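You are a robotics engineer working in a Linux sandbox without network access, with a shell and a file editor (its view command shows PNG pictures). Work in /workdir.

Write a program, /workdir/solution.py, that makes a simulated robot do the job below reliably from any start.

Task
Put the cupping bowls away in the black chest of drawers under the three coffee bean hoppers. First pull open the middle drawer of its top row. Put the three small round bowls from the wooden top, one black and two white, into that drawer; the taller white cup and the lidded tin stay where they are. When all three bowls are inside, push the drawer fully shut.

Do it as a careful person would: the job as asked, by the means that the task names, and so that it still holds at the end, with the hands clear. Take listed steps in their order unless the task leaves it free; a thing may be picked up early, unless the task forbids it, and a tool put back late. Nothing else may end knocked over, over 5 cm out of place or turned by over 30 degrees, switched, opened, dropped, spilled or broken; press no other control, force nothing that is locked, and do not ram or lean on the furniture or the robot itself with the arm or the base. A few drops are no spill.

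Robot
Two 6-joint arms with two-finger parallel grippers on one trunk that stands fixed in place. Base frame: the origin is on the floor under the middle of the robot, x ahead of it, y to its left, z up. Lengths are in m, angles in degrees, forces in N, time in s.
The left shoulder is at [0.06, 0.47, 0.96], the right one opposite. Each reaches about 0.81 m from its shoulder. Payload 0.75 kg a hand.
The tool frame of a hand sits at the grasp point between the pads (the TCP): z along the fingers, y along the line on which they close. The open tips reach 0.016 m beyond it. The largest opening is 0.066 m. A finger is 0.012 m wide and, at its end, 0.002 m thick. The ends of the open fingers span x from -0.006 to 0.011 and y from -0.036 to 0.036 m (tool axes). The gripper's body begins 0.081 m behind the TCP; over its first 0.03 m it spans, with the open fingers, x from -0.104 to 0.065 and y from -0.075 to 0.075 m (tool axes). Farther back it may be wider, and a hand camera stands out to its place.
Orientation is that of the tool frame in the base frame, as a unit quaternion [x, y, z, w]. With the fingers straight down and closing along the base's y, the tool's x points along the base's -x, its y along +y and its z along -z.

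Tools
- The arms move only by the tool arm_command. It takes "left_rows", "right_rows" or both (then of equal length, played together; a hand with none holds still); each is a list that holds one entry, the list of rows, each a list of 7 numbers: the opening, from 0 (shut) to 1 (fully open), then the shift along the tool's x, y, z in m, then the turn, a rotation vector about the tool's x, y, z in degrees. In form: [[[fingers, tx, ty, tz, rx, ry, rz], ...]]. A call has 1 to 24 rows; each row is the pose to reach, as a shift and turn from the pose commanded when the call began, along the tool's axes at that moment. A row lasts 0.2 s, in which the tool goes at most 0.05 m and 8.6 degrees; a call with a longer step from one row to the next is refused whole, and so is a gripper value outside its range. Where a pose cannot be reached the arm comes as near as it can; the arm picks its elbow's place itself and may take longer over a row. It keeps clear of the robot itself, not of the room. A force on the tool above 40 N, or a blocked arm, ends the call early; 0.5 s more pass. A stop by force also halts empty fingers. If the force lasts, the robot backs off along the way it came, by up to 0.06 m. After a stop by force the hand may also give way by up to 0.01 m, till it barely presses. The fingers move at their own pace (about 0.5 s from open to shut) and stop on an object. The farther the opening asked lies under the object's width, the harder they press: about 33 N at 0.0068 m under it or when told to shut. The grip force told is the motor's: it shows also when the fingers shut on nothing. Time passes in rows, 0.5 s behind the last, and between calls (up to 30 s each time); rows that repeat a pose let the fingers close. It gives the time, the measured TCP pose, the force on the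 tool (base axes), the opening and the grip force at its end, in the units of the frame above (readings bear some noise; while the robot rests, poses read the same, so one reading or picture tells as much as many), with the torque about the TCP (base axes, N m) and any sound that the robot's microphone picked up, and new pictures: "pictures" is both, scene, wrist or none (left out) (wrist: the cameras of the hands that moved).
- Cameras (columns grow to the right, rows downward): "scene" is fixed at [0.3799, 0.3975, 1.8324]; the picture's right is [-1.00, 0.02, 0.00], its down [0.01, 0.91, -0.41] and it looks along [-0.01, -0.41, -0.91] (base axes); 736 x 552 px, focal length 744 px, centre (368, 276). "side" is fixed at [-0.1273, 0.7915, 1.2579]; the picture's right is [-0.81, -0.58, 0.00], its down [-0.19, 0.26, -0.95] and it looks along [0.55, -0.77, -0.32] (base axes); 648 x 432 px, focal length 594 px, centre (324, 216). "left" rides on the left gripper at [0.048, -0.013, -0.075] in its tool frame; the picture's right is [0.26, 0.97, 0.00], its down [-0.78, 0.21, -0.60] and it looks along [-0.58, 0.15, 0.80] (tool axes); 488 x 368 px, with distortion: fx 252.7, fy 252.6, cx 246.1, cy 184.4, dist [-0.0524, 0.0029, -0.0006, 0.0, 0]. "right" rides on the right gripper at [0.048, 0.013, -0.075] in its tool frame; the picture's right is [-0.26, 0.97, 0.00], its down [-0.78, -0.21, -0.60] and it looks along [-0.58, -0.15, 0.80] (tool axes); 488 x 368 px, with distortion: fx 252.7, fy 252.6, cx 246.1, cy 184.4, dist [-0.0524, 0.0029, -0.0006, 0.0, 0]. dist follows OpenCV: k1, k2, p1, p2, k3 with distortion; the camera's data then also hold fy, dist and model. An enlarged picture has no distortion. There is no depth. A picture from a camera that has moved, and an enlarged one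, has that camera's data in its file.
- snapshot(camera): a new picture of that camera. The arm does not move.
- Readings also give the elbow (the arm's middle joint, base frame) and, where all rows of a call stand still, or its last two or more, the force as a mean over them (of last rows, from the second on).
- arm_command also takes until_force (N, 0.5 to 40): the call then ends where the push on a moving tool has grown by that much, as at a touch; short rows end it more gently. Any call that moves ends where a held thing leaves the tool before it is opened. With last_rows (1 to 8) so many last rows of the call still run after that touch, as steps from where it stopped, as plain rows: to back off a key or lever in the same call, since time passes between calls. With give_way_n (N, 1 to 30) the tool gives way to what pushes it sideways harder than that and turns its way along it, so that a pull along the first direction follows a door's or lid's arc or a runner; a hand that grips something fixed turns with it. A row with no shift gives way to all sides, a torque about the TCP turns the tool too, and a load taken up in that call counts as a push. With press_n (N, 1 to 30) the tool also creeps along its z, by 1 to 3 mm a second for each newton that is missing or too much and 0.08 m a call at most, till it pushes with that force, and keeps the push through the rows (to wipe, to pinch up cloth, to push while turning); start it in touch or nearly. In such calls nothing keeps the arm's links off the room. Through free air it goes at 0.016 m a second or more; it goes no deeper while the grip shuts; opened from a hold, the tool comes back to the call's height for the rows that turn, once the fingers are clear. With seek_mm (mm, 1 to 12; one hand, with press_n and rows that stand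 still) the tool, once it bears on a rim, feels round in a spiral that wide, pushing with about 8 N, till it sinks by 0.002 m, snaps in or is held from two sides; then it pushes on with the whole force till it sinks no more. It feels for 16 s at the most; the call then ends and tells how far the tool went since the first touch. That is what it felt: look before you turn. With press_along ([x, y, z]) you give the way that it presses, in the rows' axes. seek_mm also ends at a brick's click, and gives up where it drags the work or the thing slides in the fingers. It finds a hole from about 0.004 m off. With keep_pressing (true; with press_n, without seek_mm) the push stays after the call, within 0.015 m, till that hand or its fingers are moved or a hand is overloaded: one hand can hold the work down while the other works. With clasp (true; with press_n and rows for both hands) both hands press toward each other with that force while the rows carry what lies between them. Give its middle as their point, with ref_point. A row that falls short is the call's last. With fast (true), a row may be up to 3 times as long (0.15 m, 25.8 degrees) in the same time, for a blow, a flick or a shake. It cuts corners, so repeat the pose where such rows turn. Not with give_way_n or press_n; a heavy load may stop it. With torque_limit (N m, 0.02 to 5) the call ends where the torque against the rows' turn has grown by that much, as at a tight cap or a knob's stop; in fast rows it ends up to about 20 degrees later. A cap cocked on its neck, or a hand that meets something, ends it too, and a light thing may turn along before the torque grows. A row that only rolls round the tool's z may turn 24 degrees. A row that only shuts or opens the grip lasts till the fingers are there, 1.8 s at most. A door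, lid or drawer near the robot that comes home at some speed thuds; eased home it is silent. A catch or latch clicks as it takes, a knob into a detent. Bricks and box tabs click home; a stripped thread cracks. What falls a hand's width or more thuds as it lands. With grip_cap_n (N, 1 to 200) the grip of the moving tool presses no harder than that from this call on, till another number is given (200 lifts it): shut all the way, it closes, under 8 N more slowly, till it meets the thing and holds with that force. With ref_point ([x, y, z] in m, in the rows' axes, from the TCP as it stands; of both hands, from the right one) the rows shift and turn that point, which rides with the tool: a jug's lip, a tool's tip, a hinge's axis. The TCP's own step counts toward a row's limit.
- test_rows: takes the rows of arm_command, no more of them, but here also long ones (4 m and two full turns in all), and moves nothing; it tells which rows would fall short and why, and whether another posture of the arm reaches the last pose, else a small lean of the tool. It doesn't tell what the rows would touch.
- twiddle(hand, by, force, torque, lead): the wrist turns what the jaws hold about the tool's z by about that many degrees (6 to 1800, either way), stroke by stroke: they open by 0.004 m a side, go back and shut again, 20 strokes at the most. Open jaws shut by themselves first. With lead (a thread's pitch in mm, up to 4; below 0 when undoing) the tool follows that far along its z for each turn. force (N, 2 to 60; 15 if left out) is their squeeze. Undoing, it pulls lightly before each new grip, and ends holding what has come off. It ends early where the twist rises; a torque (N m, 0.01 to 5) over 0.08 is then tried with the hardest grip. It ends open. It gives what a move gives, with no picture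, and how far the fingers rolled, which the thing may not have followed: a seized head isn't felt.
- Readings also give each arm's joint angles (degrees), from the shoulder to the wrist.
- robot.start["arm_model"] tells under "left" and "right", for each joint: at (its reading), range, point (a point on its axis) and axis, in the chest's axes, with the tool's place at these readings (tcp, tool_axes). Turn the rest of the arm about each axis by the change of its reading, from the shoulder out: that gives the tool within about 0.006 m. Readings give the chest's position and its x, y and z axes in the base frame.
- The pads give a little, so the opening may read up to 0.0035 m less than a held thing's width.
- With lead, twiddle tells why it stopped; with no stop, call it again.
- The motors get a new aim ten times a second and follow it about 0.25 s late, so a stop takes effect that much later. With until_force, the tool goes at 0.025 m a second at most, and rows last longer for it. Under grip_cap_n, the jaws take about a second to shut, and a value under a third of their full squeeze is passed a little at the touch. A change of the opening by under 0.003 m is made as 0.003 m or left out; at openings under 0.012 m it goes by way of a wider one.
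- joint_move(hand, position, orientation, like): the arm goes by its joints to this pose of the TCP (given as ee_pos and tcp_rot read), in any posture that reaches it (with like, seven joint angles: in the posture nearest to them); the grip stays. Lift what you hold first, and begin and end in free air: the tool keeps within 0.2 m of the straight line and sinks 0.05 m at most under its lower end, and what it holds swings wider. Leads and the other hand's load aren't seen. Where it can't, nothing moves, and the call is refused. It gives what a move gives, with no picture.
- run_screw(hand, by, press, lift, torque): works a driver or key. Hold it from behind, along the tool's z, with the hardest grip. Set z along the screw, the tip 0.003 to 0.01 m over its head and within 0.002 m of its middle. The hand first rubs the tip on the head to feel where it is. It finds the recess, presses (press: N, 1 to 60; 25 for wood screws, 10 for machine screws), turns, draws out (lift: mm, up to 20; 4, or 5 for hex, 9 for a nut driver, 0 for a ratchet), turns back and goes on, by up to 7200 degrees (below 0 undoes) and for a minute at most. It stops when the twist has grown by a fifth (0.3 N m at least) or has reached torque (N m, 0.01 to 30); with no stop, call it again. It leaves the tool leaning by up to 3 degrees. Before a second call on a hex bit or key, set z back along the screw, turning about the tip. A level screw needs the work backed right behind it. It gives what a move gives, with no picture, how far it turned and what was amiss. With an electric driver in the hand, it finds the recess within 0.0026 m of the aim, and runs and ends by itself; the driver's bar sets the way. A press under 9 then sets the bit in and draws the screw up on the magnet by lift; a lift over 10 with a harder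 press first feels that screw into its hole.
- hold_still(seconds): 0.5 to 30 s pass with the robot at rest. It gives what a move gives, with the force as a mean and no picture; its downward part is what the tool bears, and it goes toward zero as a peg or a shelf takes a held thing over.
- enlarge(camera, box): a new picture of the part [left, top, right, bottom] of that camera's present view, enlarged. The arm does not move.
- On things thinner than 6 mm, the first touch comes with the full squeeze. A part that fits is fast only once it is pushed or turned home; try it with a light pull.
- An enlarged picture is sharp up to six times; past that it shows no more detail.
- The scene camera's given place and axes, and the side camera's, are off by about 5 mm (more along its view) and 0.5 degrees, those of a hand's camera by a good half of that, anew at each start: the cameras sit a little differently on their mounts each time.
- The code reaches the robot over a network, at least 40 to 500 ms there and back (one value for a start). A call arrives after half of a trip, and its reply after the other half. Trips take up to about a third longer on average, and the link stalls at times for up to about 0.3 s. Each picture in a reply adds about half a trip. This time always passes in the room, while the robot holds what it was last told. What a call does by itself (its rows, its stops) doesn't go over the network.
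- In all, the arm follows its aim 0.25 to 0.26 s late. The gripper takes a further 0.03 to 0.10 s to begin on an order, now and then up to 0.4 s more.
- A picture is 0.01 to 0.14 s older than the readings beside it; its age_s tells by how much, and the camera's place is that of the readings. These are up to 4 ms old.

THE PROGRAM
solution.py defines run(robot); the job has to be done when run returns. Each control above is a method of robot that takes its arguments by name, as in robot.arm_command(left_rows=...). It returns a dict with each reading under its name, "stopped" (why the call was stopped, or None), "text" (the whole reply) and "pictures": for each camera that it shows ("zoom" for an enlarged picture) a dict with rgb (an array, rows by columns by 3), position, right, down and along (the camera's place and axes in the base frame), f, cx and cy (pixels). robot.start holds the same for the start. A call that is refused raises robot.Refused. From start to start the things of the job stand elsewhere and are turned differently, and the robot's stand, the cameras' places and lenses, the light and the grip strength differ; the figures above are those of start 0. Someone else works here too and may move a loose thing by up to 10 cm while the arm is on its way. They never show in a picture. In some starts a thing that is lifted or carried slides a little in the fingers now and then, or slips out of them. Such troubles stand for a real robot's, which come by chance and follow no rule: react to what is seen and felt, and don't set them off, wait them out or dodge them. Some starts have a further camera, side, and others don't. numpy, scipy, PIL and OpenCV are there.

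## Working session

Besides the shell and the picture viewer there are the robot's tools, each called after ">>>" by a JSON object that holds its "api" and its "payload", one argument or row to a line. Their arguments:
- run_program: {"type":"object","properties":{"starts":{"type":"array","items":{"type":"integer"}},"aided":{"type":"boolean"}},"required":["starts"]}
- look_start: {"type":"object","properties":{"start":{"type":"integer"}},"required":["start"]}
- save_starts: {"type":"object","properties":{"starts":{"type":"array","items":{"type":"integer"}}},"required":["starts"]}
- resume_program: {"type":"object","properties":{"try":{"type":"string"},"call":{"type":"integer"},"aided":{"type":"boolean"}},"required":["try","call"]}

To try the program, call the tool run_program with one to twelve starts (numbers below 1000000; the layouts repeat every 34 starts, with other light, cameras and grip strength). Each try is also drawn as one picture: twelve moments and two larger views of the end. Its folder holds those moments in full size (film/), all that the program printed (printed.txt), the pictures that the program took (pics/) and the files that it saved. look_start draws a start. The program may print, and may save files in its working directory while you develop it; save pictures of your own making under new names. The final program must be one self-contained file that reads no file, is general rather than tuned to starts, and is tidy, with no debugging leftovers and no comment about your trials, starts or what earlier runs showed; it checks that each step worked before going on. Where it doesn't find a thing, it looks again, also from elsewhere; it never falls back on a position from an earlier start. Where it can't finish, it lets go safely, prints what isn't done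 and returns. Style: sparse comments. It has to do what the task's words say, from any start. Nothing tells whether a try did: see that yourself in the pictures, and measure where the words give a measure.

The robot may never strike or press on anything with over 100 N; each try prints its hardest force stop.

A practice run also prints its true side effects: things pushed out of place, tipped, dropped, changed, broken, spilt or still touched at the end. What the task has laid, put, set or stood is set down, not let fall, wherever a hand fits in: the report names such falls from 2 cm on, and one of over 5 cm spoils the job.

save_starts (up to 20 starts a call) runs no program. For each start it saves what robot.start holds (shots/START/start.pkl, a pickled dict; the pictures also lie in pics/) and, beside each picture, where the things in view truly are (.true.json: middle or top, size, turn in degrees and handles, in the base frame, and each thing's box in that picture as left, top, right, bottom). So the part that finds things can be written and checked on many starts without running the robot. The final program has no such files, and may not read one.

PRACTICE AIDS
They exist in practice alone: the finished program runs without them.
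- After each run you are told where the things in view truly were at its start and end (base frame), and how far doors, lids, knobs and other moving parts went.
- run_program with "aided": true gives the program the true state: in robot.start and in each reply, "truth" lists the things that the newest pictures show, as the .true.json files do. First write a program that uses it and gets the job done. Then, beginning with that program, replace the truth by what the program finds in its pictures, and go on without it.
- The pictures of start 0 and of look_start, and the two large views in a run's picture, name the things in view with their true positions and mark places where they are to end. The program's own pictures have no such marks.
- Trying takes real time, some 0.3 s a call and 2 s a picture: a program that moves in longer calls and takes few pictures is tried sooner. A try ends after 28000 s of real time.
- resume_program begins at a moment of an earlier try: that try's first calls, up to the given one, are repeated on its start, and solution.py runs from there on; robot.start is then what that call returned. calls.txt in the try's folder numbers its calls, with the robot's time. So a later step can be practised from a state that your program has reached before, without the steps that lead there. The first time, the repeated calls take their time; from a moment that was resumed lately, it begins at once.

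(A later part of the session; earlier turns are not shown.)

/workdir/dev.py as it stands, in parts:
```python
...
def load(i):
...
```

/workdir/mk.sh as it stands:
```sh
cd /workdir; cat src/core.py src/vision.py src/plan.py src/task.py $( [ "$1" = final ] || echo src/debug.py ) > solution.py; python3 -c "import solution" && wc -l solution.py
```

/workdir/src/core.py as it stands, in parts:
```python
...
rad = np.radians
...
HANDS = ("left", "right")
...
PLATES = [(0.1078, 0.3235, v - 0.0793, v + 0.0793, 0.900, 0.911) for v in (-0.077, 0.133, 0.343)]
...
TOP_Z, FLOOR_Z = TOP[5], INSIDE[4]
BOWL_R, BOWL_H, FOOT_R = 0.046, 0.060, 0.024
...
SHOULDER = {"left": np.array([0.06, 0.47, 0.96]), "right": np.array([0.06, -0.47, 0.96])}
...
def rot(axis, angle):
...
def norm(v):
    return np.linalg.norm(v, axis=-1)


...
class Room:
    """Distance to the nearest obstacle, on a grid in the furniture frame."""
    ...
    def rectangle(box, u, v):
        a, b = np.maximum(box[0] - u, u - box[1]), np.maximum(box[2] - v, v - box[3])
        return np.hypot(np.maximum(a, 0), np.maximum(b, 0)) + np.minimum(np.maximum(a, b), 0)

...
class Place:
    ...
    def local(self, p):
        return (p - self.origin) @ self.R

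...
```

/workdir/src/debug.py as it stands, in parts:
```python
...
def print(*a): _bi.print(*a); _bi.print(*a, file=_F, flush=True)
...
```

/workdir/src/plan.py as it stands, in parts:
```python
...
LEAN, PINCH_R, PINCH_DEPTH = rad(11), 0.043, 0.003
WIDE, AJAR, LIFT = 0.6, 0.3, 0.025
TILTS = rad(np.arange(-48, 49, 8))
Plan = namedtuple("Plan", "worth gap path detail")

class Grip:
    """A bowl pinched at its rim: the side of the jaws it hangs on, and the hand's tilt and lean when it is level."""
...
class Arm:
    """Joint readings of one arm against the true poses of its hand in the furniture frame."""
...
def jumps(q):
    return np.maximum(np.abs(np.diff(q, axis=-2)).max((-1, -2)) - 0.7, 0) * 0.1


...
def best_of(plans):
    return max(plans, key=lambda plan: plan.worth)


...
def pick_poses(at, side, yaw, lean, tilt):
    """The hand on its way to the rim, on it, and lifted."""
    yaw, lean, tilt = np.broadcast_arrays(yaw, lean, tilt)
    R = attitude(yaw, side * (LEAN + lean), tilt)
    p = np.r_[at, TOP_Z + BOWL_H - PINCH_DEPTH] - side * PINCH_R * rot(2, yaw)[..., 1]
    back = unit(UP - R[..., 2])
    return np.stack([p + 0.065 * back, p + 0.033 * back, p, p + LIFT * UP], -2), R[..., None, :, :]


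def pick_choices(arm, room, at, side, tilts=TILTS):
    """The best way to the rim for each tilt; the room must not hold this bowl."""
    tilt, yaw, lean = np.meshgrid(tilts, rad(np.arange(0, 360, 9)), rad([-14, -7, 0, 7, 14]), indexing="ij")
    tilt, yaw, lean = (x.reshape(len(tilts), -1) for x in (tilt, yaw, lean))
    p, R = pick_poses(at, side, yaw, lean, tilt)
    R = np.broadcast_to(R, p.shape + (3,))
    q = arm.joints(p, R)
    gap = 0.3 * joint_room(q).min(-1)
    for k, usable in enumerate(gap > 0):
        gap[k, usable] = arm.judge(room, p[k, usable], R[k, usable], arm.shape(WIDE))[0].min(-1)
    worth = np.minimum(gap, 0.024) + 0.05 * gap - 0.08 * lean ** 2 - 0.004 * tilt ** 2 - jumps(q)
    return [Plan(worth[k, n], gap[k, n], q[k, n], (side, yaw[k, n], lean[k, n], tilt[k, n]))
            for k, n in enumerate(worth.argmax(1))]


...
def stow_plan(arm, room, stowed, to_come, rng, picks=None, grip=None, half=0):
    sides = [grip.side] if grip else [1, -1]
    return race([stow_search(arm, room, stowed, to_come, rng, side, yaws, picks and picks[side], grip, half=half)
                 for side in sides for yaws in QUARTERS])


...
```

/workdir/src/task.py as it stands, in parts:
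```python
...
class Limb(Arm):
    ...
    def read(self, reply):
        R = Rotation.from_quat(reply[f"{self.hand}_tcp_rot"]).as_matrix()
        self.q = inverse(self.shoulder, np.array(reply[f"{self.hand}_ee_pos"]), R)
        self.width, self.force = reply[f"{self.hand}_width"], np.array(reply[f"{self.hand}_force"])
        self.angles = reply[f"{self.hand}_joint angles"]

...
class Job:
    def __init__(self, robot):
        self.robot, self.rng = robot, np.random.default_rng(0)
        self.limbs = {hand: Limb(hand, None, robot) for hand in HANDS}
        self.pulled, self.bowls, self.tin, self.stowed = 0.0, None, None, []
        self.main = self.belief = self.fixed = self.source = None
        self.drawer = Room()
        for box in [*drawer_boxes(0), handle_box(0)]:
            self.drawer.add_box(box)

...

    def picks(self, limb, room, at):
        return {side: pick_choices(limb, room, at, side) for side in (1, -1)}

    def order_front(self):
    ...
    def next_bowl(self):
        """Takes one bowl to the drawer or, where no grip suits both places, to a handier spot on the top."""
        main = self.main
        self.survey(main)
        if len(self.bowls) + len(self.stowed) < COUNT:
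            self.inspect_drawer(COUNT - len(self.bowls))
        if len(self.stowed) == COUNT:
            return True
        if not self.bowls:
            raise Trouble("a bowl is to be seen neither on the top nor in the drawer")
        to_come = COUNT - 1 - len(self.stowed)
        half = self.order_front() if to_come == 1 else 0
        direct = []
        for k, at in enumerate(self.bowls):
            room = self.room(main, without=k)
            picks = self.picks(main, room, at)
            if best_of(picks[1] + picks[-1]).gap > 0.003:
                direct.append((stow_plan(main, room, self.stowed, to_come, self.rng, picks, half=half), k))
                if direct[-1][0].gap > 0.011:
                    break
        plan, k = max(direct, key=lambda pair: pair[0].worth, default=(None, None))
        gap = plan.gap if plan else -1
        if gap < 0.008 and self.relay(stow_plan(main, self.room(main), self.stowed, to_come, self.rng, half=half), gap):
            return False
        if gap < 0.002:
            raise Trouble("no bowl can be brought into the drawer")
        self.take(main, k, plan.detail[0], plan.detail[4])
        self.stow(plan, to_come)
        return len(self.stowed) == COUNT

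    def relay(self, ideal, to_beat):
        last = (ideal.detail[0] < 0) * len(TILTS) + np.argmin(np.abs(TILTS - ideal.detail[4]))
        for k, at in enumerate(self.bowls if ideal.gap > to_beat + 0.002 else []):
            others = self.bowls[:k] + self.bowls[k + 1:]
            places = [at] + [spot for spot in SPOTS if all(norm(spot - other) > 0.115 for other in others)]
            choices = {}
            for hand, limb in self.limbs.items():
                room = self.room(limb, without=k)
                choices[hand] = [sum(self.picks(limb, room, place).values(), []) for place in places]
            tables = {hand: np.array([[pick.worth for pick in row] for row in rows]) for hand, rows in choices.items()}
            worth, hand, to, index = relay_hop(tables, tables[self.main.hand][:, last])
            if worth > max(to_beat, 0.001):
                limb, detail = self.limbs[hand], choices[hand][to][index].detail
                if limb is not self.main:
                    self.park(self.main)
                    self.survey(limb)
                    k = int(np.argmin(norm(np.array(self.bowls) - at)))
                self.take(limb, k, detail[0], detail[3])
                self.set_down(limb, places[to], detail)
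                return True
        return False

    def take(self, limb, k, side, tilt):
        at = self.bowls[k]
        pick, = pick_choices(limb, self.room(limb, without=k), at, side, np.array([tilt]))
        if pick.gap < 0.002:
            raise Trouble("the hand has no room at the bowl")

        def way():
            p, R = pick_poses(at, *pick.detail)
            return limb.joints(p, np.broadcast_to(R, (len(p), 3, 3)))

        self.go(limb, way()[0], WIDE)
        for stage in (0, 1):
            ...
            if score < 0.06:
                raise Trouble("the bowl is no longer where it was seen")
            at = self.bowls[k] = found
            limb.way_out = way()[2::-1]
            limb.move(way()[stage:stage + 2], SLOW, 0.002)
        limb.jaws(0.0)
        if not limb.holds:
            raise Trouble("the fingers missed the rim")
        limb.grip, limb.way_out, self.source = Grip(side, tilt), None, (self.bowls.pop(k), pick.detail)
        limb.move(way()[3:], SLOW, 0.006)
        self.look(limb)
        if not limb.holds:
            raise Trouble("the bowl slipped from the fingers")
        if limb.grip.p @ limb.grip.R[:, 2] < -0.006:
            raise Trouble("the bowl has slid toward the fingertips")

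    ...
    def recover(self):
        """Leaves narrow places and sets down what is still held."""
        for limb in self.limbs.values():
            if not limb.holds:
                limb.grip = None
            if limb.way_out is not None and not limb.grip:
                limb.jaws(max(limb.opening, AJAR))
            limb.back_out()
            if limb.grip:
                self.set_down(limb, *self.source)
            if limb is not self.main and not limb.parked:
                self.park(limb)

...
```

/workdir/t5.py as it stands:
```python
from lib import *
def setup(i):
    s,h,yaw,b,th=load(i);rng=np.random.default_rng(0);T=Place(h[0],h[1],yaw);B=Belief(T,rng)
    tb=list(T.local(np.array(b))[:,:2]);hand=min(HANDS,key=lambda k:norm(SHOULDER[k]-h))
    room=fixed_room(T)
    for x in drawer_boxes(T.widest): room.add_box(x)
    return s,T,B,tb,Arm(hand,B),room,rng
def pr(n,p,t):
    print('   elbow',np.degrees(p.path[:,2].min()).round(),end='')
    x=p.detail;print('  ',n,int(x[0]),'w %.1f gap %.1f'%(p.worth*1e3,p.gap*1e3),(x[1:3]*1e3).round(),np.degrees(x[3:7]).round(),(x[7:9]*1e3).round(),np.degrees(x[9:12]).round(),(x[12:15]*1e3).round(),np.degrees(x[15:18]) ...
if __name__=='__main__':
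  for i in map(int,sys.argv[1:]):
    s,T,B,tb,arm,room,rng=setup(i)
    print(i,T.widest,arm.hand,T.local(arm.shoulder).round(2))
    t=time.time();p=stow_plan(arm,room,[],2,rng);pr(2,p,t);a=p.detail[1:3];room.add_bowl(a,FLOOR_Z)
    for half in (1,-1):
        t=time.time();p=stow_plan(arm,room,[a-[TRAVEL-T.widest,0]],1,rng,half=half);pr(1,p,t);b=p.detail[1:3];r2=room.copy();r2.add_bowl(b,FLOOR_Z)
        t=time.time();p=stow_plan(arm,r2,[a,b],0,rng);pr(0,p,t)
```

View /workdir/runs/021_start1089/film.png

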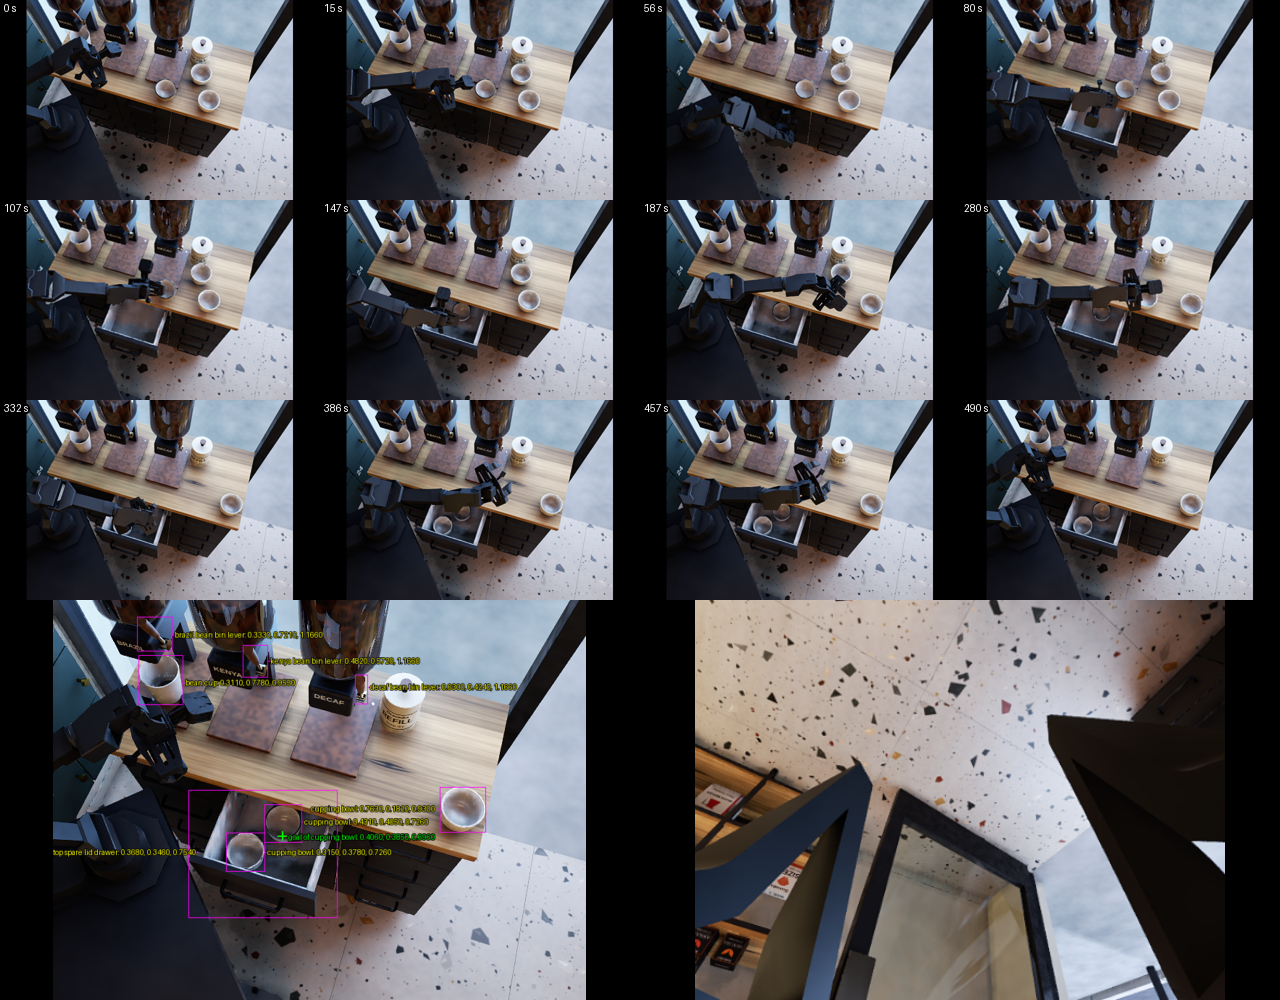

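```bash
cd /workdir; cat > t14.py <<'EOF'
from t5 import *
s,T,B,tb,arm,room,rng=setup(1)
at=T.local(np.array([0.763,0.182,0.]))[:2];print(at,T.origin,np.degrees(T.yaw),tb)
for hand in HANDS:
    a=Arm(hand,B);print(hand,norm(SHOULDER[hand][:2]-[0.763,0.182]))
    for side in (1,-1):
        for p in pick_choices(a,room,at,side,rad(np.arange(-72,73,8))):
            print('  ',side,'w %.1f gap %.1f'%(p.worth*1e3,p.gap*1e3),np.degrees(p.detail[1:]).round(),np.degrees(p.path[2]).round(),np.degrees(p.path[:,2].min()).round())
    break
print(s['arm_model']['left'])
EOF
python3 t14.py
```

```text
[ 0.0834386 -0.3959798] [0.424 0.403 0.   ] 45.0 [array([ 0.07141778, -0.30052038]), array([ 0.06505382, -0.10606602]), array([ 0.19021172, -0.23546656])]
left 0.7597058641342714
   1 w -2.4 gap 4.8 [153.   7. -72.] [-30.  57.  44.  76.  41.  74.] 42.0
   1 w -0.9 gap 5.0 [126.  -7. -64.] [-22.  54.  45.  29.  20. 143.] 42.0
   1 w -3.1 gap 5.2 [144.  14. -56.] [-23.  52.  45.  31.  28. 114.] 42.0
   1 w -44.2 gap -34.8 [144.  14. -48.] [-21.  55.  35.  13.  38. 132.] 29.0
   1 w -158.1 gap -144.2 [153.  14. -40.] [-22.  66.  11.  11.  59. 128.] 8.0
   1 w -190.0 gap -175.3 [162.  14. -32.] [-23.  68.   5.  11.  69. 123.] 3.0
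   1 w -220.0 gap -204.3 [171.  14. -24.] [-23.  70.  -0.   9.  78. 116.] -3.0
   1 w -244.6 gap -228.1 [180.  14. -16.] [-23.  71.  -5.   6.  85. 110.] -8.0
   1 w -261.3 gap -244.3 [189.  14.  -8.] [-22.  72.  -8.   2.  89. 103.] -11.0
   1 w -268.1 gap -250.8 [207.  14.   0.] [-23.  73.  -9.   2.  91.  85.] -12.0
   1 w -261.3 gap -244.2 [216.  14.   8.] [-22.  72.  -8.  -2.  89.  78.] -11.0
   1 w -244.7 gap -228.2 [225.  14.  16.] [-22.  71.  -5.  -6.  85.  71.] -8.0
   1 w -220.1 gap -204.4 [234.  14.  24.] [-22.  70.  -0.  -9.  78.  64.] -3.0
   1 w -190.2 gap -175.4 [243.  14.  32.] [-22.  68.   5. -11.  69.  58.] 3.0
   1 w -158.2 gap -144.2 [252.  14.  40.] [-22.  66.  11. -12.  59.  52.] 8.0
   1 w -43.7 gap -34.4 [261.  14.  48.] [-23.  55.  35. -13.  38.  49.] 29.0
   1 w -3.2 gap 5.2 [261.  14.  56.] [-21.  52.  45. -32.  28.  67.] 42.0
   1 w 4.0 gap 9.7 [270.   7.  64.] [-22.  52.  50. -44.  19.  68.] 47.0
   1 w 7.6 gap 13.3 [270.   0.  72.] [-20.  52.  53. -80.  21.  98.] 51.0
   -1 w -8.2 gap -0.6 [ 90.   7. -72.] [-21.  52.  55. -84.  18. -71.] 53.0
   -1 w -0.9 gap 5.0 [ 99.  -7. -64.] [ -23.   54.   45.  -31.   20. -142.] 42.0
   -1 w -3.2 gap 5.2 [ 81.  14. -56.] [ -21.   52.   45.  -32.   28. -113.] 42.0
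   -1 w -43.7 gap -34.4 [ 81.  14. -48.] [ -23.   55.   35.  -13.   38. -131.] 29.0
   -1 w -158.2 gap -144.2 [ 72.  14. -40.] [ -22.   66.   11.  -12.   59. -128.] 8.0
   -1 w -190.2 gap -175.4 [ 63.  14. -32.] [ -22.   68.    5.  -11.   69. -122.] 3.0
   -1 w -220.1 gap -204.4 [ 54.  14. -24.] [ -22.   70.   -0.   -9.   78. -116.] -3.0
   -1 w -244.7 gap -228.2 [ 45.  14. -16.] [ -22.   71.   -5.   -6.   85. -109.] -8.0
   -1 w -261.3 gap -244.2 [36. 14. -8.] [ -22.   72.   -8.   -2.   89. -102.] -11.0
   -1 w -268.1 gap -250.8 [27. 14.  0.] [-23.  73.  -9.   2.  91. -95.] -12.0
   -1 w -261.3 gap -244.3 [ 9. 14.  8.] [-22.  72.  -8.   2.  89. -77.] -11.0
   -1 w -244.6 gap -228.1 [ 0. 14. 16.] [-23.  71.  -5.   6.  85. -70.] -8.0
   -1 w -220.0 gap -204.3 [351.  14.  24.] [-23.  70.  -0.   9.  78. -64.] -3.0
   -1 w -190.0 gap -175.3 [342.  14.  32.] [-23.  68.   5.  11.  69. -57.] 3.0
   -1 w -158.1 gap -144.2 [333.  14.  40.] [-22.  66.  11.  11.  59. -52.] 8.0
   -1 w -44.2 gap -34.8 [324.  14.  48.] [-21.  55.  35.  13.  38. -48.] 29.0
   -1 w -3.1 gap 5.2 [324.  14.  56.] [-23.  52.  45.  31.  28. -66.] 42.0
   -1 w 4.0 gap 9.7 [315.   7.  64.] [-23.  52.  50.  43.  19. -67.] 47.0
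   -1 w 7.7 gap 13.4 [315.   0.  72.] [-24.  52.  53.  80.  20. -98.] 51.0
{'at': [25.31, -21.56, 0.0, 101.5, -0.05, 100.49, 25.22], 'range': [[-175.0, 175.0], [-104.0, 70.0], [0.0, 0.0], [2.0, 178.0], [-175.0, 175.0], [-105.0, 126.0], [-175.0, 175.0]], 'point': [[0.06, 0.47, -0.048], [0.06, 0.47, 0.0], [0.06, 0.47, 0.0], [0.0104, 0.4934, 0.3009], [0.1884, 0.4093, 0.3358], [0.2775, 0.3672, 0.3533], [0.2768, 0.3676, 0.2485]], 'axis': [[0.0, 0.0, -1.0], [0.4275, 0.904, 0.0], [0.0, 0.0, 0.0], [0.4275, 0.904, 0.0], [-0.8901, 0.4209, -0.1746], [0.4273, 0.9041, 0.0009], [0.0065, -0.0041, 1.0]], 'slides': [False, False, False, False, False, False, False], 'tcp': [0.2762, 0.368, 0.1535], 'tool_axes': [[-1.0, 0.0005, 0.0057], [0.0005, 1.0, 0.0041], [-0.0057, 0.0041, -1.0]]}
```

```bash
cd /workdir; nproc; cat > t15.py <<'EOF'
from t5 import *
from multiprocessing import Pool
def one(i):
    s,T,B,tb,arm,room,rng=setup(i)
    out=[]
    arms=[Arm(h,B) for h in HANDS]
    for k,b in enumerate(tb):
        n=0
        while n<8:
            a=rng.uniform(0,2*np.pi);at=b+rng.uniform(.05,.1)*np.array([np.cos(a),np.sin(a)])
            if at[0]<0.05 or at[0]>0.36 or abs(at[1])>0.41: continue
            if any(norm(at-o)<0.1 for j,o in enumerate(tb) if j!=k): 
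                if rng.random()<.98: continue
            if any(Room.rectangle(p,at[0],at[1])<0.03 for p in PLATES): continue
            n+=1
            g=[]
            for A in arms:
                d=norm(T.local(A.shoulder)[:2]-at)
                g.append((max(p.worth for side in (1,-1) for p in pick_choices(A,room,at,side)) if d<0.85 else -1,d))
            out.append((i,k,*at,max(x[0] for x in g),min(x[1] for x in g)))
    d0=[min(norm(T.local(A.shoulder)[:2]-b) for A in arms) for b in tb]
    return out,d0
if __name__=='__main__':
    with Pool(4) as P: R=P.map(one,range(34))
    A=np.array(sum((r[0] for r in R),[]));np.save('far.npy',A)
    print(np.round([max(r[1]) for r in R],2))
    print(len(A),(A[:,4]<0.004).mean())
    print(A[A[:,4]<0.004].round(3))
EOF
time python3 t15.py
```

```text
2
[0.7  0.67 0.46 0.72 0.62 0.45 0.66 0.72 0.69 0.44 0.47 0.38 0.43 0.49 0.42 0.41 0.45 0.48 0.4  0.5  0.47 0.46 0.47 0.44 0.69 0.43 0.52 0.72 0.42 0.72 0.46 0.45 0.42 0.69]
816 0.07107843137254902
[[ 0.     2.     0.257 -0.266 -0.148  0.77 ]
 [ 1.     0.     0.14  -0.342  0.003  0.736]
 [ 1.     0.     0.155 -0.337  0.002  0.738]
 [ 1.     0.     0.122 -0.359 -0.     0.742]
 [ 1.     0.     0.146 -0.362 -0.022  0.756]
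 [ 1.     0.     0.116 -0.378 -0.025  0.757]
 [ 1.     2.     0.224 -0.309 -0.008  0.752]
 [ 1.     2.     0.256 -0.253 -0.003  0.727]
 [ 1.     2.     0.234 -0.263  0.003  0.721]
 [ 1.     2.     0.221 -0.299 -0.003  0.742]
 [ 1.     2.     0.243 -0.255  0.003  0.72 ]
 [ 1.     2.     0.225 -0.275  0.003  0.725]
 [ 3.     2.     0.265 -0.326 -0.082  0.765]
 [ 3.     2.     0.239 -0.309 -0.004  0.749]
 [ 3.     2.     0.238 -0.256 -0.156  0.774]
 [ 3.     2.     0.245 -0.34   0.001  0.741]
 [ 3.     2.     0.155 -0.202  0.004  0.735]
 [ 3.     2.     0.256 -0.237 -0.209  0.799]
 [ 3.     2.     0.219 -0.195 -0.194  0.792]
 [ 3.     2.     0.278 -0.301 -0.183  0.787]
 [ 6.     2.     0.223 -0.275  0.003  0.736]
 [ 6.     2.     0.237 -0.287  0.     0.741]
 [ 7.     2.     0.295 -0.283 -0.001  0.743]
 [ 7.     2.     0.333 -0.245 -0.198  0.794]
 [ 7.     2.     0.354 -0.292 -0.196  0.793]
 [ 8.     2.     0.3   -0.371 -0.007  0.753]
 [ 8.     2.     0.319 -0.349 -0.169  0.78 ]
 [ 8.     2.     0.318 -0.391 -0.052  0.761]
 [24.     2.     0.353 -0.343 -0.155  0.773]
 [24.     2.     0.355 -0.349 -0.156  0.774]
 [24.     2.     0.352 -0.321 -0.17   0.781]
 [24.     2.     0.329 -0.331 -0.021  0.756]
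 [27.     2.     0.201 -0.258 -0.118  0.767]
 [27.     2.     0.216 -0.28  -0.193  0.792]
 [27.     2.     0.232 -0.378 -0.029  0.757]
 [27.     2.     0.216 -0.27  -0.181  0.786]
 [27.     2.     0.209 -0.383  0.004  0.735]
 [27.     2.     0.194 -0.273 -0.149  0.77 ]
 [27.     2.     0.188 -0.299 -0.077  0.764]
 [29.     0.     0.134 -0.28   0.003  0.737]
 [29.     0.     0.17  -0.275 -0.074  0.764]
 [29.     0.     0.169 -0.303 -0.166  0.779]
 [29.     0.     0.178 -0.284 -0.16   0.776]
 [29.     0.     0.182 -0.305 -0.191  0.791]
 [29.     0.     0.169 -0.256 -0.01   0.754]
 [29.     0.     0.146 -0.266  0.001  0.739]
 [29.     2.     0.203 -0.4   -0.19   0.79 ]
 [29.     2.     0.183 -0.394 -0.16   0.776]
 [29.     2.     0.191 -0.407 -0.16   0.776]
 [29.     2.     0.188 -0.357 -0.21   0.8  ]
 [29.     2.     0.182 -0.391 -0.162  0.777]
 [29.     2.     0.181 -0.358 -0.196  0.793]
 [29.     2.     0.194 -0.374 -0.202  0.796]
 [33.     2.     0.186 -0.273 -0.072  0.764]
 [33.     2.     0.168 -0.285 -0.025  0.757]
 [33.     2.     0.175 -0.264 -0.005  0.75 ]
 [33.     2.     0.173 -0.327  0.004  0.735]
 [33.     2.     0.182 -0.278 -0.067  0.763]]
real	0m54.027s
user	1m41.250s
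sys	0m0.781s
```

```bash
cd /workdir; python3 - <<'EOF'
import re
p=open('src/plan.py').read()
p=p.replace('''TILTS = rad(np.arange(-48, 49, 8))
''','''TILTS, LEANS, FAR_LEANS = rad(np.arange(-48, 49, 8)), rad(np.arange(-14, 15, 7)), rad(np.arange(0, 36, 7))
''')
p=p.replace('''    p = np.r_[at, TOP_Z + BOWL_H - PINCH_DEPTH] - side * PINCH_R * rot(2, yaw)[..., 1]
    back''','''    p = np.r_[at, TOP_Z + BOWL_H - PINCH_DEPTH] - side * PINCH_R * rot(2, yaw)[..., 1]
    p = p - side * 0.025 * np.maximum(lean - LEANS[-1], 0)[..., None] * R[..., 1]
    back''')
p=p.replace('''def pick_choices(arm, room, at, side, tilts=TILTS):
    """The best way to the rim for each tilt; the room must not hold this bowl."""
    tilt, yaw, lean = np.meshgrid(tilts, rad(np.arange(0, 360, 9)), rad([-14, -7, 0, 7, 14]), indexing="ij")
''','''def pick_choices(arm, room, at, side, tilts=TILTS, far=False):
    """The best way to the rim for each tilt; the room must not hold this bowl.

    For a far bowl the hand may lean so much that the bowl tips toward it as the jaws shut."""
    leans, enough, care = (FAR_LEANS, 0.012, 0.15) if far else (LEANS, 0.024, 1.0)
    tilt, yaw, lean = np.meshgrid(tilts, rad(np.arange(0, 360, 9)), leans, indexing="ij")
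''')
p=p.replace('''    worth = np.minimum(gap, 0.024) + 0.05 * gap - 0.08 * lean ** 2 - 0.004 * tilt ** 2 - jumps(q)
''','''    worth = np.minimum(gap, enough) + 0.05 * gap - care * (0.08 * lean ** 2 + 0.004 * tilt ** 2) - jumps(q)
''')
open('src/plan.py','w').write(p)
t=open('src/task.py').read()
t=t.replace('''    def picks(self, limb, room, at):
        return {side: pick_choices(limb, room, at, side) for side in (1, -1)}
''','''    def picks(self, limb, room, at, far=False):
        return {side: pick_choices(limb, room, at, side, far=far) for side in (1, -1)}
''')
t=t.replace('''        if gap < 0.008 and self.relay(stow_plan(main, self.room(main), self.stowed, to_come, self.rng, half=half), gap):
            return False
''','''        if gap < 0.008:
            ideal = stow_plan(main, self.room(main), self.stowed, to_come, self.rng, half=half)
            if self.relay(ideal, max(gap, 0.001)) or gap < 0.002 and self.relay(ideal, -0.001, far=True):
                return False
''')
t=t.replace('''    def relay(self, ideal, to_beat):''','''    def relay(self, ideal, to_beat, far=False):''')
t=t.replace('''                choices[hand] = [sum(self.picks(limb, room, place).values(), []) for place in places]
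''','''                choices[hand] = [sum(self.picks(limb, room, place, far and place is at).values(), [])
                                 for place in places]
''')
t=t.replace('''            if worth > max(to_beat, 0.001):''','''            if worth > to_beat:''')
t=t.replace('''                self.take(limb, k, detail[0], detail[3])
''','''                self.take(limb, k, detail[0], detail[3], (places[to], detail) if far else None)
''')
t=t.replace('''    def take(self, limb, k, side, tilt):
        at = self.bowls[k]
        pick, = pick_choices(limb, self.room(limb, without=k), at, side, np.array([tilt]))
''','''    def take(self, limb, k, side, tilt, refuge=None):
        """Pinches the rim and lifts. A far bowl can't be put back level, so it comes with a place of refuge."""
        at = self.bowls[k]
        pick, = pick_choices(limb, self.room(limb, without=k), at, side, np.array([tilt]), far=bool(refuge))
''')
t=t.replace('''        limb.grip, limb.way_out, self.source = Grip(side, tilt), None, (self.bowls.pop(k), pick.detail)
''','''        del self.bowls[k]
        limb.grip, limb.way_out, self.refuge = Grip(side, tilt), None, refuge or (at, pick.detail)
''')
t=t.replace('self.fixed = self.source = None','self.fixed = self.refuge = None').replace('*self.source)','*self.refuge)')
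open('src/task.py','w').write(t)
EOF
grep -n "source" src/*.py; cat src/debug.py
cat > t16.py <<'EOF'
from t5 import *
A=np.load('far.npy');A=A[A[:,4]<0.005];A=A[np.argsort(A[:,5])]
last=None
for i,k,u,v,w,d in A:
    s,T,B,tb,arm,room,rng=setup(int(i))
    best=[]
    for h in HANDS:
        a=Arm(h,B)
        if norm(T.local(a.shoulder)[:2]-[u,v])<0.85:
            best+=[p for side in (1,-1) for p in pick_choices(a,room,np.array([u,v]),side,far=True)]
    p=best_of(best)
    print(int(i),'d %.3f old %.1f new w %.1f gap %.1f'%(d,w*1e3,p.worth*1e3,p.gap*1e3),p.detail[0],np.degrees(p.detail[1:]).round(),np.degrees(p.path[:,2].min()).round())
EOF
python3 t16.py | awk 'NR%2==0'
```

```text
src/debug.py:7:import resource as _rs, builtins as _bi


import pickle as _pk, time as _tm, functools as _ft, traceback as _tb
np.set_printoptions(linewidth=220, suppress=True, precision=3)
_LOG, _T = [], {'t': 0}
def _r(x, k=1e3): return np.round(np.asarray(x, float) * k).astype(int).tolist()
import resource as _rs, builtins as _bi
_F = open('log.txt', 'w')
def print(*a): _bi.print(*a); _bi.print(*a, file=_F, flush=True)
def _say(*a): _bi.print('%6.1f' % _T['t'], *a, file=_F, flush=True)
def _wrap(cls, name, after=None, before=None):
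    f = getattr(cls, name) if cls else globals()[name]
    def g(*a, **k):
        if before: before(*a, **k)
        r = f(*a, **k)
        if after: after(r, *a, **k)
        return r
    setattr(cls, name, g) if cls else globals().__setitem__(name, g)
def _read(_, s, reply): _T['t'] = reply['t']; s.reply = reply
_wrap(Limb, 'read', _read)
def _follow(r, s, path, pace, free=True):
    p, R = s.pose(s.q); P, Q = s.pose(np.array(path[-1]))
    _say('   mv', s.hand[0], 'at', _r(p), 'err', _r(p - P), _r(turn_of(R @ Q.T), 57.3), 'F', _r(s.belief.place.R.T @ s.force, 1), 'w', _r(s.width), 'lead', _r(s.aim - s.q, 573), 'el', _r(s.q[2], 57.3), r or '')
_wrap(Limb, 'run_along', _follow)
_wrap(Limb, 'jaws', lambda r, s, o: _say('   jaws', o, 'w', round(s.width, 4)))
def _send(r, s, aims):
    if (len(aims) == 1 or _T.get('step') == 'unlatch') and _T.get('step') in ('unlatch', 'drive'): _say('   nudge at', _r(s.pose(s.q)[0], 1e4), 'aim', _r(s.pose(s.aim)[0], 1e4), 'F', _r(s.belief.place.R.T @ s.force, 1), r or '')
    if 'sound' in s.reply or 'heard' in s.reply['text']: _say('   SOUND', [l for l in s.reply['text'].split('\n') if 'sound' in l or 'heard' in l])
_wrap(Limb, 'send', _send)
_wrap(Limb, 'anchor', lambda r, s: _say('   anchor', s.hand, 'lead', _r(s.aim - s.q, 573), (s.aim == s.q).all() and 'REFUSED' or ''))
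def _al(m, view, edges, boxes, *a):
    _T['gm'] = m
    if boxes and (_T.get('m') is None or m.support > _T['m'].support): _T['m'] = m
_wrap(None, 'align', _al)
_wrap(Belief, 'observe', before=lambda *a: _T.update(m=None))
def _look(v, s, limb=None, pulls=None, slide=0):
    m = _T['m']
    _say('  look', len(_LOG), limb.hand if limb else 'scene', 'sc', round(m.score), 'chg', _r(m.change[:3]), _r(m.change[3:6], 573), 'pulled', _r(s.pulled), 'place', _r(s.belief.place.origin[:2]), round(np.degrees(s.belief.place.yaw), 1), 'off', _r(s.belief.offsets(limb.hand), 573) if limb else '')
    d = dict(v.__dict__); d['image'] = cv2.imencode('.jpg', np.clip(v.image - 14, 0, 255).astype(np.uint8), [1, 97])[1]; d['clear'] = np.packbits(v.clear)
    _LOG.append(dict(view=d, hand=limb and limb.hand, q=limb and limb.q, pose=limb and limb.pose(limb.q), width=limb and limb.width, grip=limb and limb.grip and dict(limb.grip.__dict__), pulled=s.pulled, bowls=list(s.bowls or []), stowed=list(s.stowed), tin=s.tin, place=(*s.belief.place.origin[:2], s.belief.place.yaw), step=_T.get('step')))
_wrap(Job, 'look', _look)
for _n in 'unlatch drive survey inspect_drawer park pull_handle shove measure_drawer order_front relay take set_down stow'.split():
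    def _b(s, *a, n=_n, **k):
        _T['step'] = n; _say(n.upper(), *[x.hand if isinstance(x, Limb) else x for x in a if isinstance(x, (Limb, int, float))])
    _wrap(Job, _n, before=_b)
_wrap(Job, 'survey', lambda r, s, l: _say(' bowls', _r(s.bowls), 'tin', _r(s.tin), 'base', _r([s.belief.place.base(np.r_[b, 0])[:2] for b in s.bowls])))
_wrap(Job, 'inspect_drawer', lambda r, s, e: _say(' stowed', _r(s.stowed)), lambda s, e: _say(' expected', _r(s.stowed)))
_wrap(None, 'rounds_in', lambda r, maps, least: _say('    rounds', [([round(m.near(x, .009)[0], 2) for m in maps], _r(x)) for x in r]))
def _near(r, s, at, reach):
    if reach > .01: _say('    near', round(r[0], 2), _r(r[1]), 'moved', _r(r[1] - at))
_wrap(Rims, 'near', _near)
_wrap(Job, 'check_grip', lambda m, s, l, v: _say('    grip sc', round(_T['gm'].score), 'tilt', _r(l.grip.tilt, 57.3), 'lean', _r(l.grip.lean, 57.3), 'centre', _r(l.grip.p @ l.grip.R)))
def _plan(name):
    def f(p, *a, **k): _say('  plan', name, 'w', _r(p.worth), 'gap', _r(p.gap), np.round(p.detail[:9], 2).tolist())
    return f
for _n in 'stow_plan pull_plan shove_plan viewpoint'.split(): _wrap(None, _n, _plan(_n))
_wrap(Job, 'drive', lambda r, *a: _say('  drive ->', r))
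_wrap(None, 'relay_hop', lambda r, *a: _say('  hop', r))
def _route(r, arm, room, start, goal, opening, rng, grip=None):
    pts = arm.shape(opening) if grip is None else np.vstack([arm.shape(opening), grip.points])
    _say('   route', 'ends', _r(arm.clearance(room, np.array([start, goal]), pts)), 'none' if r is None else ('gap', _r(arm.clearance(room, r, pts).min()), 'len', _r(norm(np.diff(arm.pose(r)[0], axis=0)).sum())), _r(goal, 57.3))
_wrap(None, 'route', _route)
_run = run
def run(robot):
    t = _tm.process_time()
    try: _run(robot)
    except Exception: print(_tb.format_exc())
    _pk.dump(_LOG, open('log.pkl', 'wb'))
    print('cpu', round(_tm.process_time() - t), 'looks', len(_LOG), 'MB', _rs.getrusage(_rs.RUSAGE_SELF).ru_maxrss // 1024)
1 d 0.721 old 3.4 new w 10.8 gap 17.2 1 [288.  21.  48.] 56.0
1 d 0.727 old -3.2 new w 9.5 gap 16.5 1 [288.  28.  48.] 57.0
27 d 0.735 old 3.7 new w 10.8 gap 16.5 1 [351.  21.  48.] 55.0
3 d 0.735 old 3.6 new w 10.8 gap 16.4 1 [ 0. 21. 48.] 55.0
6 d 0.736 old 3.1 new w 10.8 gap 16.0 1 [252.  21. -48.] 54.0
1 d 0.738 old 2.4 new w 10.7 gap 15.4 1 [261.  21.  48.] 54.0
3 d 0.741 old 0.7 new w 10.7 gap 14.0 1 [243.  21. -48.] 52.0
1 d 0.742 old -0.1 new w 10.6 gap 13.5 -1 [333.  21.  48.] 51.0
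7 d 0.743 old -0.7 new w 10.6 gap 13.0 1 [243.  21. -48.] 51.0
33 d 0.750 old -5.0 new w 9.5 gap 15.6 1 [279.  28.  48.] 54.0
8 d 0.753 old -7.5 new w 9.4 gap 14.1 1 [342.  28.  48.] 52.0
24 d 0.756 old -21.3 new w 9.4 gap 12.9 1 [243.  28. -48.] 51.0
33 d 0.757 old -24.5 new w 9.3 gap 12.5 1 [279.  28.  48.] 50.0
27 d 0.757 old -29.5 new w 9.3 gap 12.1 1 [252.  28. -48.] 50.0
33 d 0.763 old -66.6 new w 7.9 gap 12.4 1 [270.  35.  40.] 50.0
29 d 0.764 old -74.4 new w 7.8 gap 12.0 1 [198.  35. -40.] 50.0
3 d 0.765 old -82.0 new w 7.8 gap 14.4 1 [252.  35. -48.] 52.0
0 d 0.770 old -147.7 new w 7.7 gap 12.0 1 [351.  35.  48.] 50.0
24 d 0.773 old -155.0 new w 5.8 gap 10.2 1 [243.  35. -48.] 48.0
24 d 0.774 old -156.2 new w 5.5 gap 9.9 1 [243.  35. -48.] 47.0
29 d 0.776 old -160.2 new w 4.3 gap 8.7 1 [189.  35. -48.] 46.0
29 d 0.777 old -161.8 new w 3.8 gap 8.3 1 [351.  35.  48.] 45.0
8 d 0.780 old -168.8 new w 2.0 gap 6.6 1 [252.  35. -48.] 44.0
27 d 0.786 old -181.5 new w -2.0 gap 2.8 1 [189.  35. -48.] 39.0
29 d 0.790 old -189.8 new w -7.6 gap -2.5 1 [252.  35. -48.] 36.0
27 d 0.792 old -192.8 new w -12.3 gap -7.0 1 [189.  35. -48.] 35.0
7 d 0.793 old -196.3 new w -23.4 gap -17.7 1 [342.  35.  48.] 33.0
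7 d 0.794 old -198.2 new w -25.9 gap -20.0 1 [342.  35.  48.] 32.0
3 d 0.799 old -209.2 new w -65.1 gap -57.4 1 [351.  35.  48.] 25.0
```

```bash
cd /workdir; sh mk.sh; cat rep.sh
```

```text
1645 solution.py
# short digest of a try
for d in "$@"; do echo "== $d"; grep -E "Trying|Not done|Done|While|Traceback|Error|SOUND|hop|tin \[|stowed \[|drive ->|halt|short by|stopped|REFUSED|cpu|none" runs/$d/log.txt | sed 's/ base.*//' | cut -c1-130; done
```

>>> {"api": "run_program", "payload": {
  "starts": [1089]
}}

```text
start 1089: the program ran to its end; ended at 408 s after 163 calls; force stops 0; side effects: none; picture: runs/022_start1089/film.png
truly, at the start (base frame, m): top spare lid drawer middle [0.522, 0.501, 0.754], slid to 0.0 (shut 0.0, open 0.218); cupping bowl middle [0.687, 0.241, 0.93], turned -109.0 degrees; cupping bowl middle [0.545, 0.374, 0.93], turned 135.0 degrees; cupping bowl middle [0.725, 0.371, 0.93], turned 135.0 degrees; kenya bean bin lever middle [0.482, 0.572, 1.166], turned to -0.0 degrees (shut 0.0, open 50.0); brazil bean bin lever middle [0.333, 0.721, 1.166], turned to -0.0 degrees (shut 0.0, open 50.0); decaf bean bin lever middle [0.63, 0.424, 1.166], turned to -0.0 degrees (shut 0.0, open 50.0); bean cup middle [0.311, 0.778, 0.955], turned 135.0 degrees; kenya bean bin hopper lid middle [0.471, 0.641, 1.466], turned to -0.0 degrees (shut 0.0, open 100.0); decaf bean bin hopper lid middle [0.62, 0.493, 1.466], turned to -0.0 degrees (shut 0.0, open 100.0)
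truly, at the end (base frame, m): top spare lid drawer middle [0.522, 0.501, 0.754], slid to -0.0 (shut 0.0, open 0.218); cupping bowl middle [0.485, 0.544, 0.726], turned 54.0 degrees; cupping bowl middle [0.591, 0.582, 0.726], turned -175.0 degrees; cupping bowl middle [0.566, 0.472, 0.726], turned 38.0 degrees; kenya bean bin lever middle [0.482, 0.572, 1.166], turned to -0.0 degrees (shut 0.0, open 50.0); brazil bean bin lever middle [0.333, 0.721, 1.166], turned to -0.0 degrees (shut 0.0, open 50.0); bean cup middle [0.311, 0.778, 0.955], turned 135.0 degrees; decaf bean bin lever middle [0.63, 0.424, 1.166], turned to -0.0 degrees (shut 0.0, open 50.0); kenya bean bin hopper lid middle [0.471, 0.641, 1.466], turned to -0.0 degrees (shut 0.0, open 100.0); top napkin drawer middle [0.31, 0.713, 0.754], slid to 0.0 (shut 0.0, open 0.218)
truly, parts that move: top spare lid drawer slides from 0 (shut) to 218 (open) mm: 0 at the start, 0 to 218.4 on the way, -0 at the end; kenya bean bin lever turns from 0 (shut) to 50 (open) degrees: -0 at the start, -0 to -0 on the way, -0 at the end; brazil bean bin lever turns from 0 (shut) to 50 (open) degrees: -0 at the start, -0 to -0 on the way, -0 at the end; decaf bean bin lever turns from 0 (shut) to 50 (open) degrees: -0 at the start, -0 to -0 on the way, -0 at the end; kenya bean bin hopper lid turns from 0 (shut) to 100 (open) degrees: -0 at the start, -0 to -0 on the way, -0 at the end; decaf bean bin hopper lid turns from 0 (shut) to 100 (open) degrees: -0 at the start, -0 to -0 on the way, -0 at the end; top napkin drawer slides from 0 (shut) to 218 (open) mm: 0 at the start, 0 to 0 on the way, 0 at the end; top sachet drawer slides from 0 (shut) to 218 (open) mm: 0 at the start, 0 to 0 on the way, 0 at the end
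Trying again: the bowl is no longer where it was seen
Done: the three bowls are in the drawer and it is shut.
cpu 94 looks 44 MB 251
```

```bash
cd /workdir; sh rep.sh 022_start1089; grep -n "RELAY" runs/022_start1089/log.txt; awk '/RELAY/{c++} c>=1' runs/022_start1089/log.txt | grep -n -E "RELAY|hop|TAKE|SET_DOWN|STOW|grip sc|near|jaws|bowls" | cut -c1-170 | head -70
```

```text
== 022_start1089
  22.0  bowls [[65, -109], [190, -235], [70, -300]] tin [291, -207]
  65.8   drive -> True
  84.7  bowls [[64, -111], [189, -236], [71, -300]] tin [290, -208]
Trying again: the bowl is no longer where it was seen
 109.3  bowls [[55, -190], [189, -235], [70, -300]] tin [291, -207]
 164.1  stowed [[7, 6]]
 173.1  bowls [[189, -236], [71, -300]] tin [291, -207]
 247.2  stowed [[-91, 57], [8, 6]]
 255.0  bowls [[189, -236]] tin [290, -208]
 255.0   hop (np.float64(0.013882607345420211), 'left', np.int64(4), np.int64(12))
 309.4  bowls [[58, -208]] tin [290, -208]
 366.6  stowed [[-84, -55], [-90, 54], [8, 9]]
 386.6    SOUND ['heard: thud']
 393.9   drive -> True
Done: the three bowls are in the drawer and it is shut.
cpu 94 looks 44 MB 251
189: 255.0 RELAY 0.006487659419539639
1: 255.0 RELAY 0.006487659419539639
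2: 255.0   hop (np.float64(0.013882607345420211), 'left', np.int64(4), np.int64(12))
3: 255.0 TAKE left 0 1 0.8377580409572782
7: 272.5     near 0.31 [189, -237] moved [0, -1]
10: 276.5     near 0.3 [190, -237] moved [1, 0]
12: 280.8    jaws 0.0 w 0.0064
15: 284.4     grip sc 27 tilt 46 lean 6 centre [-4, 43, 5]
17: 284.4 SET_DOWN left
20: 289.6     grip sc 21 tilt 45 lean 7 centre [-6, 42, 5]
25: 296.5    jaws 0.5 w 0.0333
35: 309.4  bowls [[58, -208]] tin [290, -208] base [[607, 300]]
37: 309.4 TAKE left 0 1.0 0.3628980016885035
41: 319.9     near 0.29 [58, -210] moved [0, -3]
44: 322.6     near 0.28 [57, -210] moved [-1, 0]
49: 331.4    jaws 0.0 w 0.0032
52: 334.2     grip sc 22 tilt 21 lean 6 centre [-6, 42, 3]
54: 334.2 STOW 0
57: 339.2     grip sc 21 tilt 22 lean 5 centre [-6, 43, 1]
60: 343.6     grip sc 34 tilt 22 lean 5 centre [-6, 43, 1]
67: 354.9    jaws 0.3 w 0.0203
105:Done: the three bowls are in the drawer and it is shut.
```

View /workdir/runs/022_start1089/film.png

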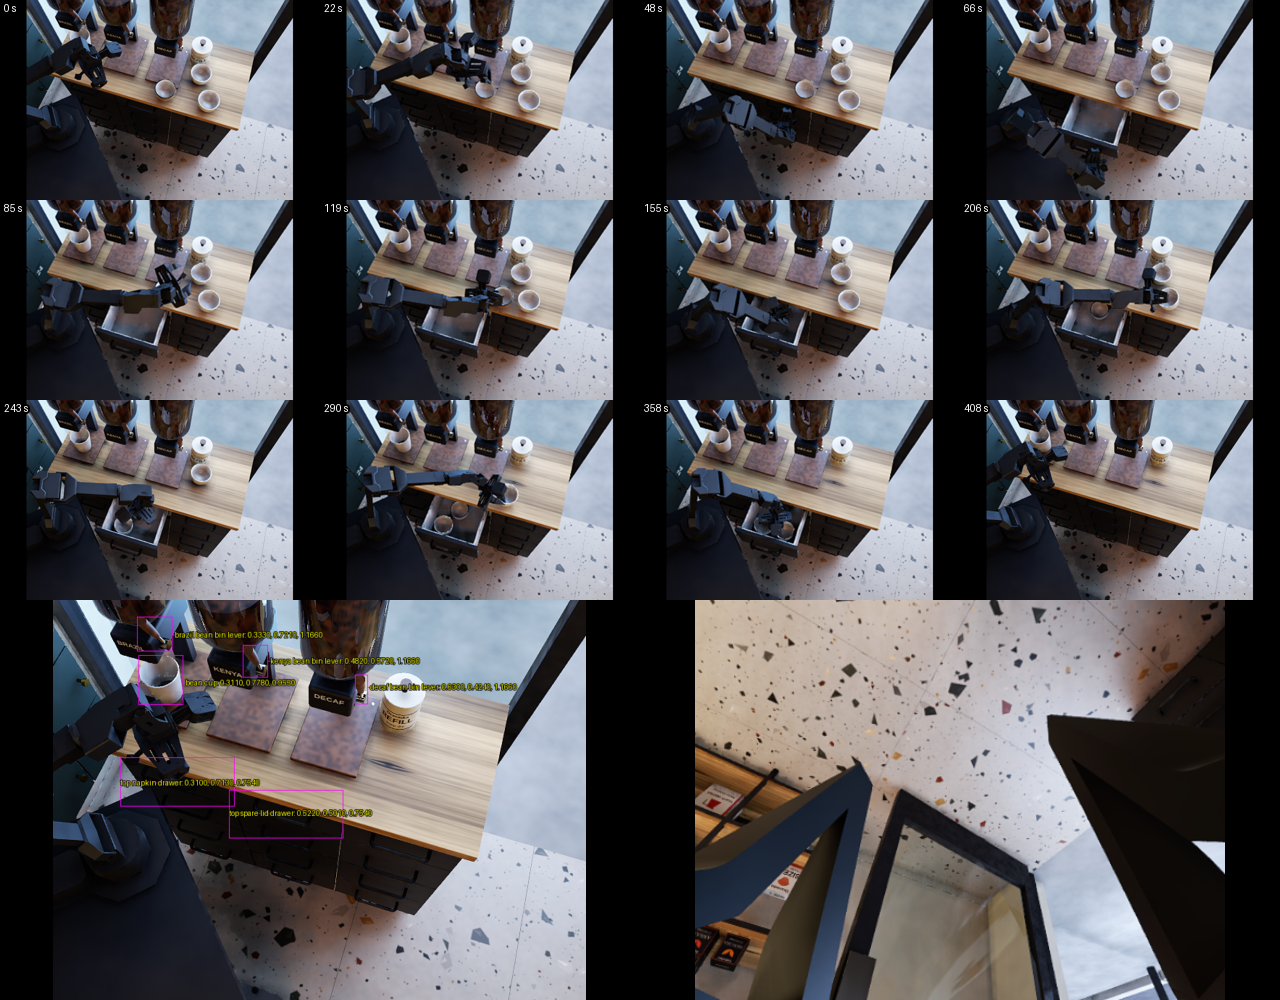

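```bash
cd /workdir; tail -22 runs/022_start1089/log.txt | cut -c1-200; grep -l "thud" runs/0{18,19,20}_*/log.txt | wc -l; ls -d runs/0{18,19,20}_* | wc -l
cat >> solution.py <<'EOF'

_pc = pick_choices
FAR_LEANS = rad([35])
def pick_choices(arm, room, at, side, tilts=TILTS, far=False):
    r = _pc(arm, room, at, side, tilts, far)
    d = norm(arm.belief.place.local(arm.shoulder)[:2] - at)
    if not far and d > 0.665: r = [p._replace(worth=-0.1, gap=-0.1) for p in r]
    if far: r = [p if abs(p.detail[3]) > 0.65 else p._replace(worth=-0.1, gap=-0.1) for p in r]
    return r
EOF
python3 -c "import solution"
```

```text
 377.4    mv l at [-255, -18, 869] err [1, 0, 0] [0, 0, 0] F [-2, -1, 4] w 0 lead [-1, 0, 2, 2, 3, -5] el 107 
 379.5    mv l at [-213, -11, 835] err [0, -1, -1] [0, 0, 0] F [-3, -3, 5] w 0 lead [2, 0, 4, 5, -2, -2] el 114 
 379.5 DRIVE 1
 386.6    SOUND ['heard: thud']
 386.6    mv l at [2, -11, 831] err [0, -1, 1] [0, 0, 0] F [-1, 11, 8] w 0 lead [1, 2, -6, 4, 5, -4] el 124 
 389.5    mv l at [18, -11, 830] err [1, -2, 0] [-1, 0, 0] F [-4, 3, 7] w 0 lead [1, 1, -3, 3, 5, -1] el 123 
 390.6    nudge at [180, -115, 8295] aim [215, -128, 8316] F [-6, 7, 9] 
 391.7    nudge at [181, -115, 8293] aim [241, -127, 8316] F [-13, 6, 9] 
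 392.8    nudge at [182, -116, 8293] aim [267, -127, 8316] F [-15, 4, 7] 
 393.9    nudge at [183, -116, 8292] aim [294, -127, 8316] F [-22, 6, 8] 
 393.9   drive -> True
 396.7    mv l at [-67, -13, 838] err [-1, 2, -2] [1, 0, 0] F [2, 4, -9] w 0 lead [-1, -21, -5, 1, 3, -1] el 123 
 396.7 MEASURE_DRAWER -0.0010763318761135808 0.0
 396.7   plan viewpoint w 721 gap 35 [-0.69, -0.3, 2.06, 0.66, 0.96, -2.81]
 396.7    route ends [24, 35] ('gap', 24, 'len', 218) [-39, -17, 118, 38, 55, -161]
 401.8    mv l at [-76, -34, 1055] err [0, 3, 1] [0, 0, 0] F [-1, -2, -7] w 66 lead [3, -15, -7, 0, -8, -3] el 118 
 401.8   look 43 left sc 113 chg [0, -1, 2] [0, 1, 0] pulled 0 place [421, 404] 44.9 off [-1, -2, 6, -1, -5, -30]
 401.8 PARK left
 401.8    route ends [35, 35] ('gap', 35, 'len', 214) [0, -30, 105, 0, 105, 0]
 408.1    mv l at [-74, 167, 1126] err [0, 2, 1] [0, 0, 0] F [0, -3, -8] w 66 lead [0, -12, -7, 0, 3, 0] el 105 
Done: the three bowls are in the drawer and it is shut.
cpu 94 looks 44 MB 251
29
30
```

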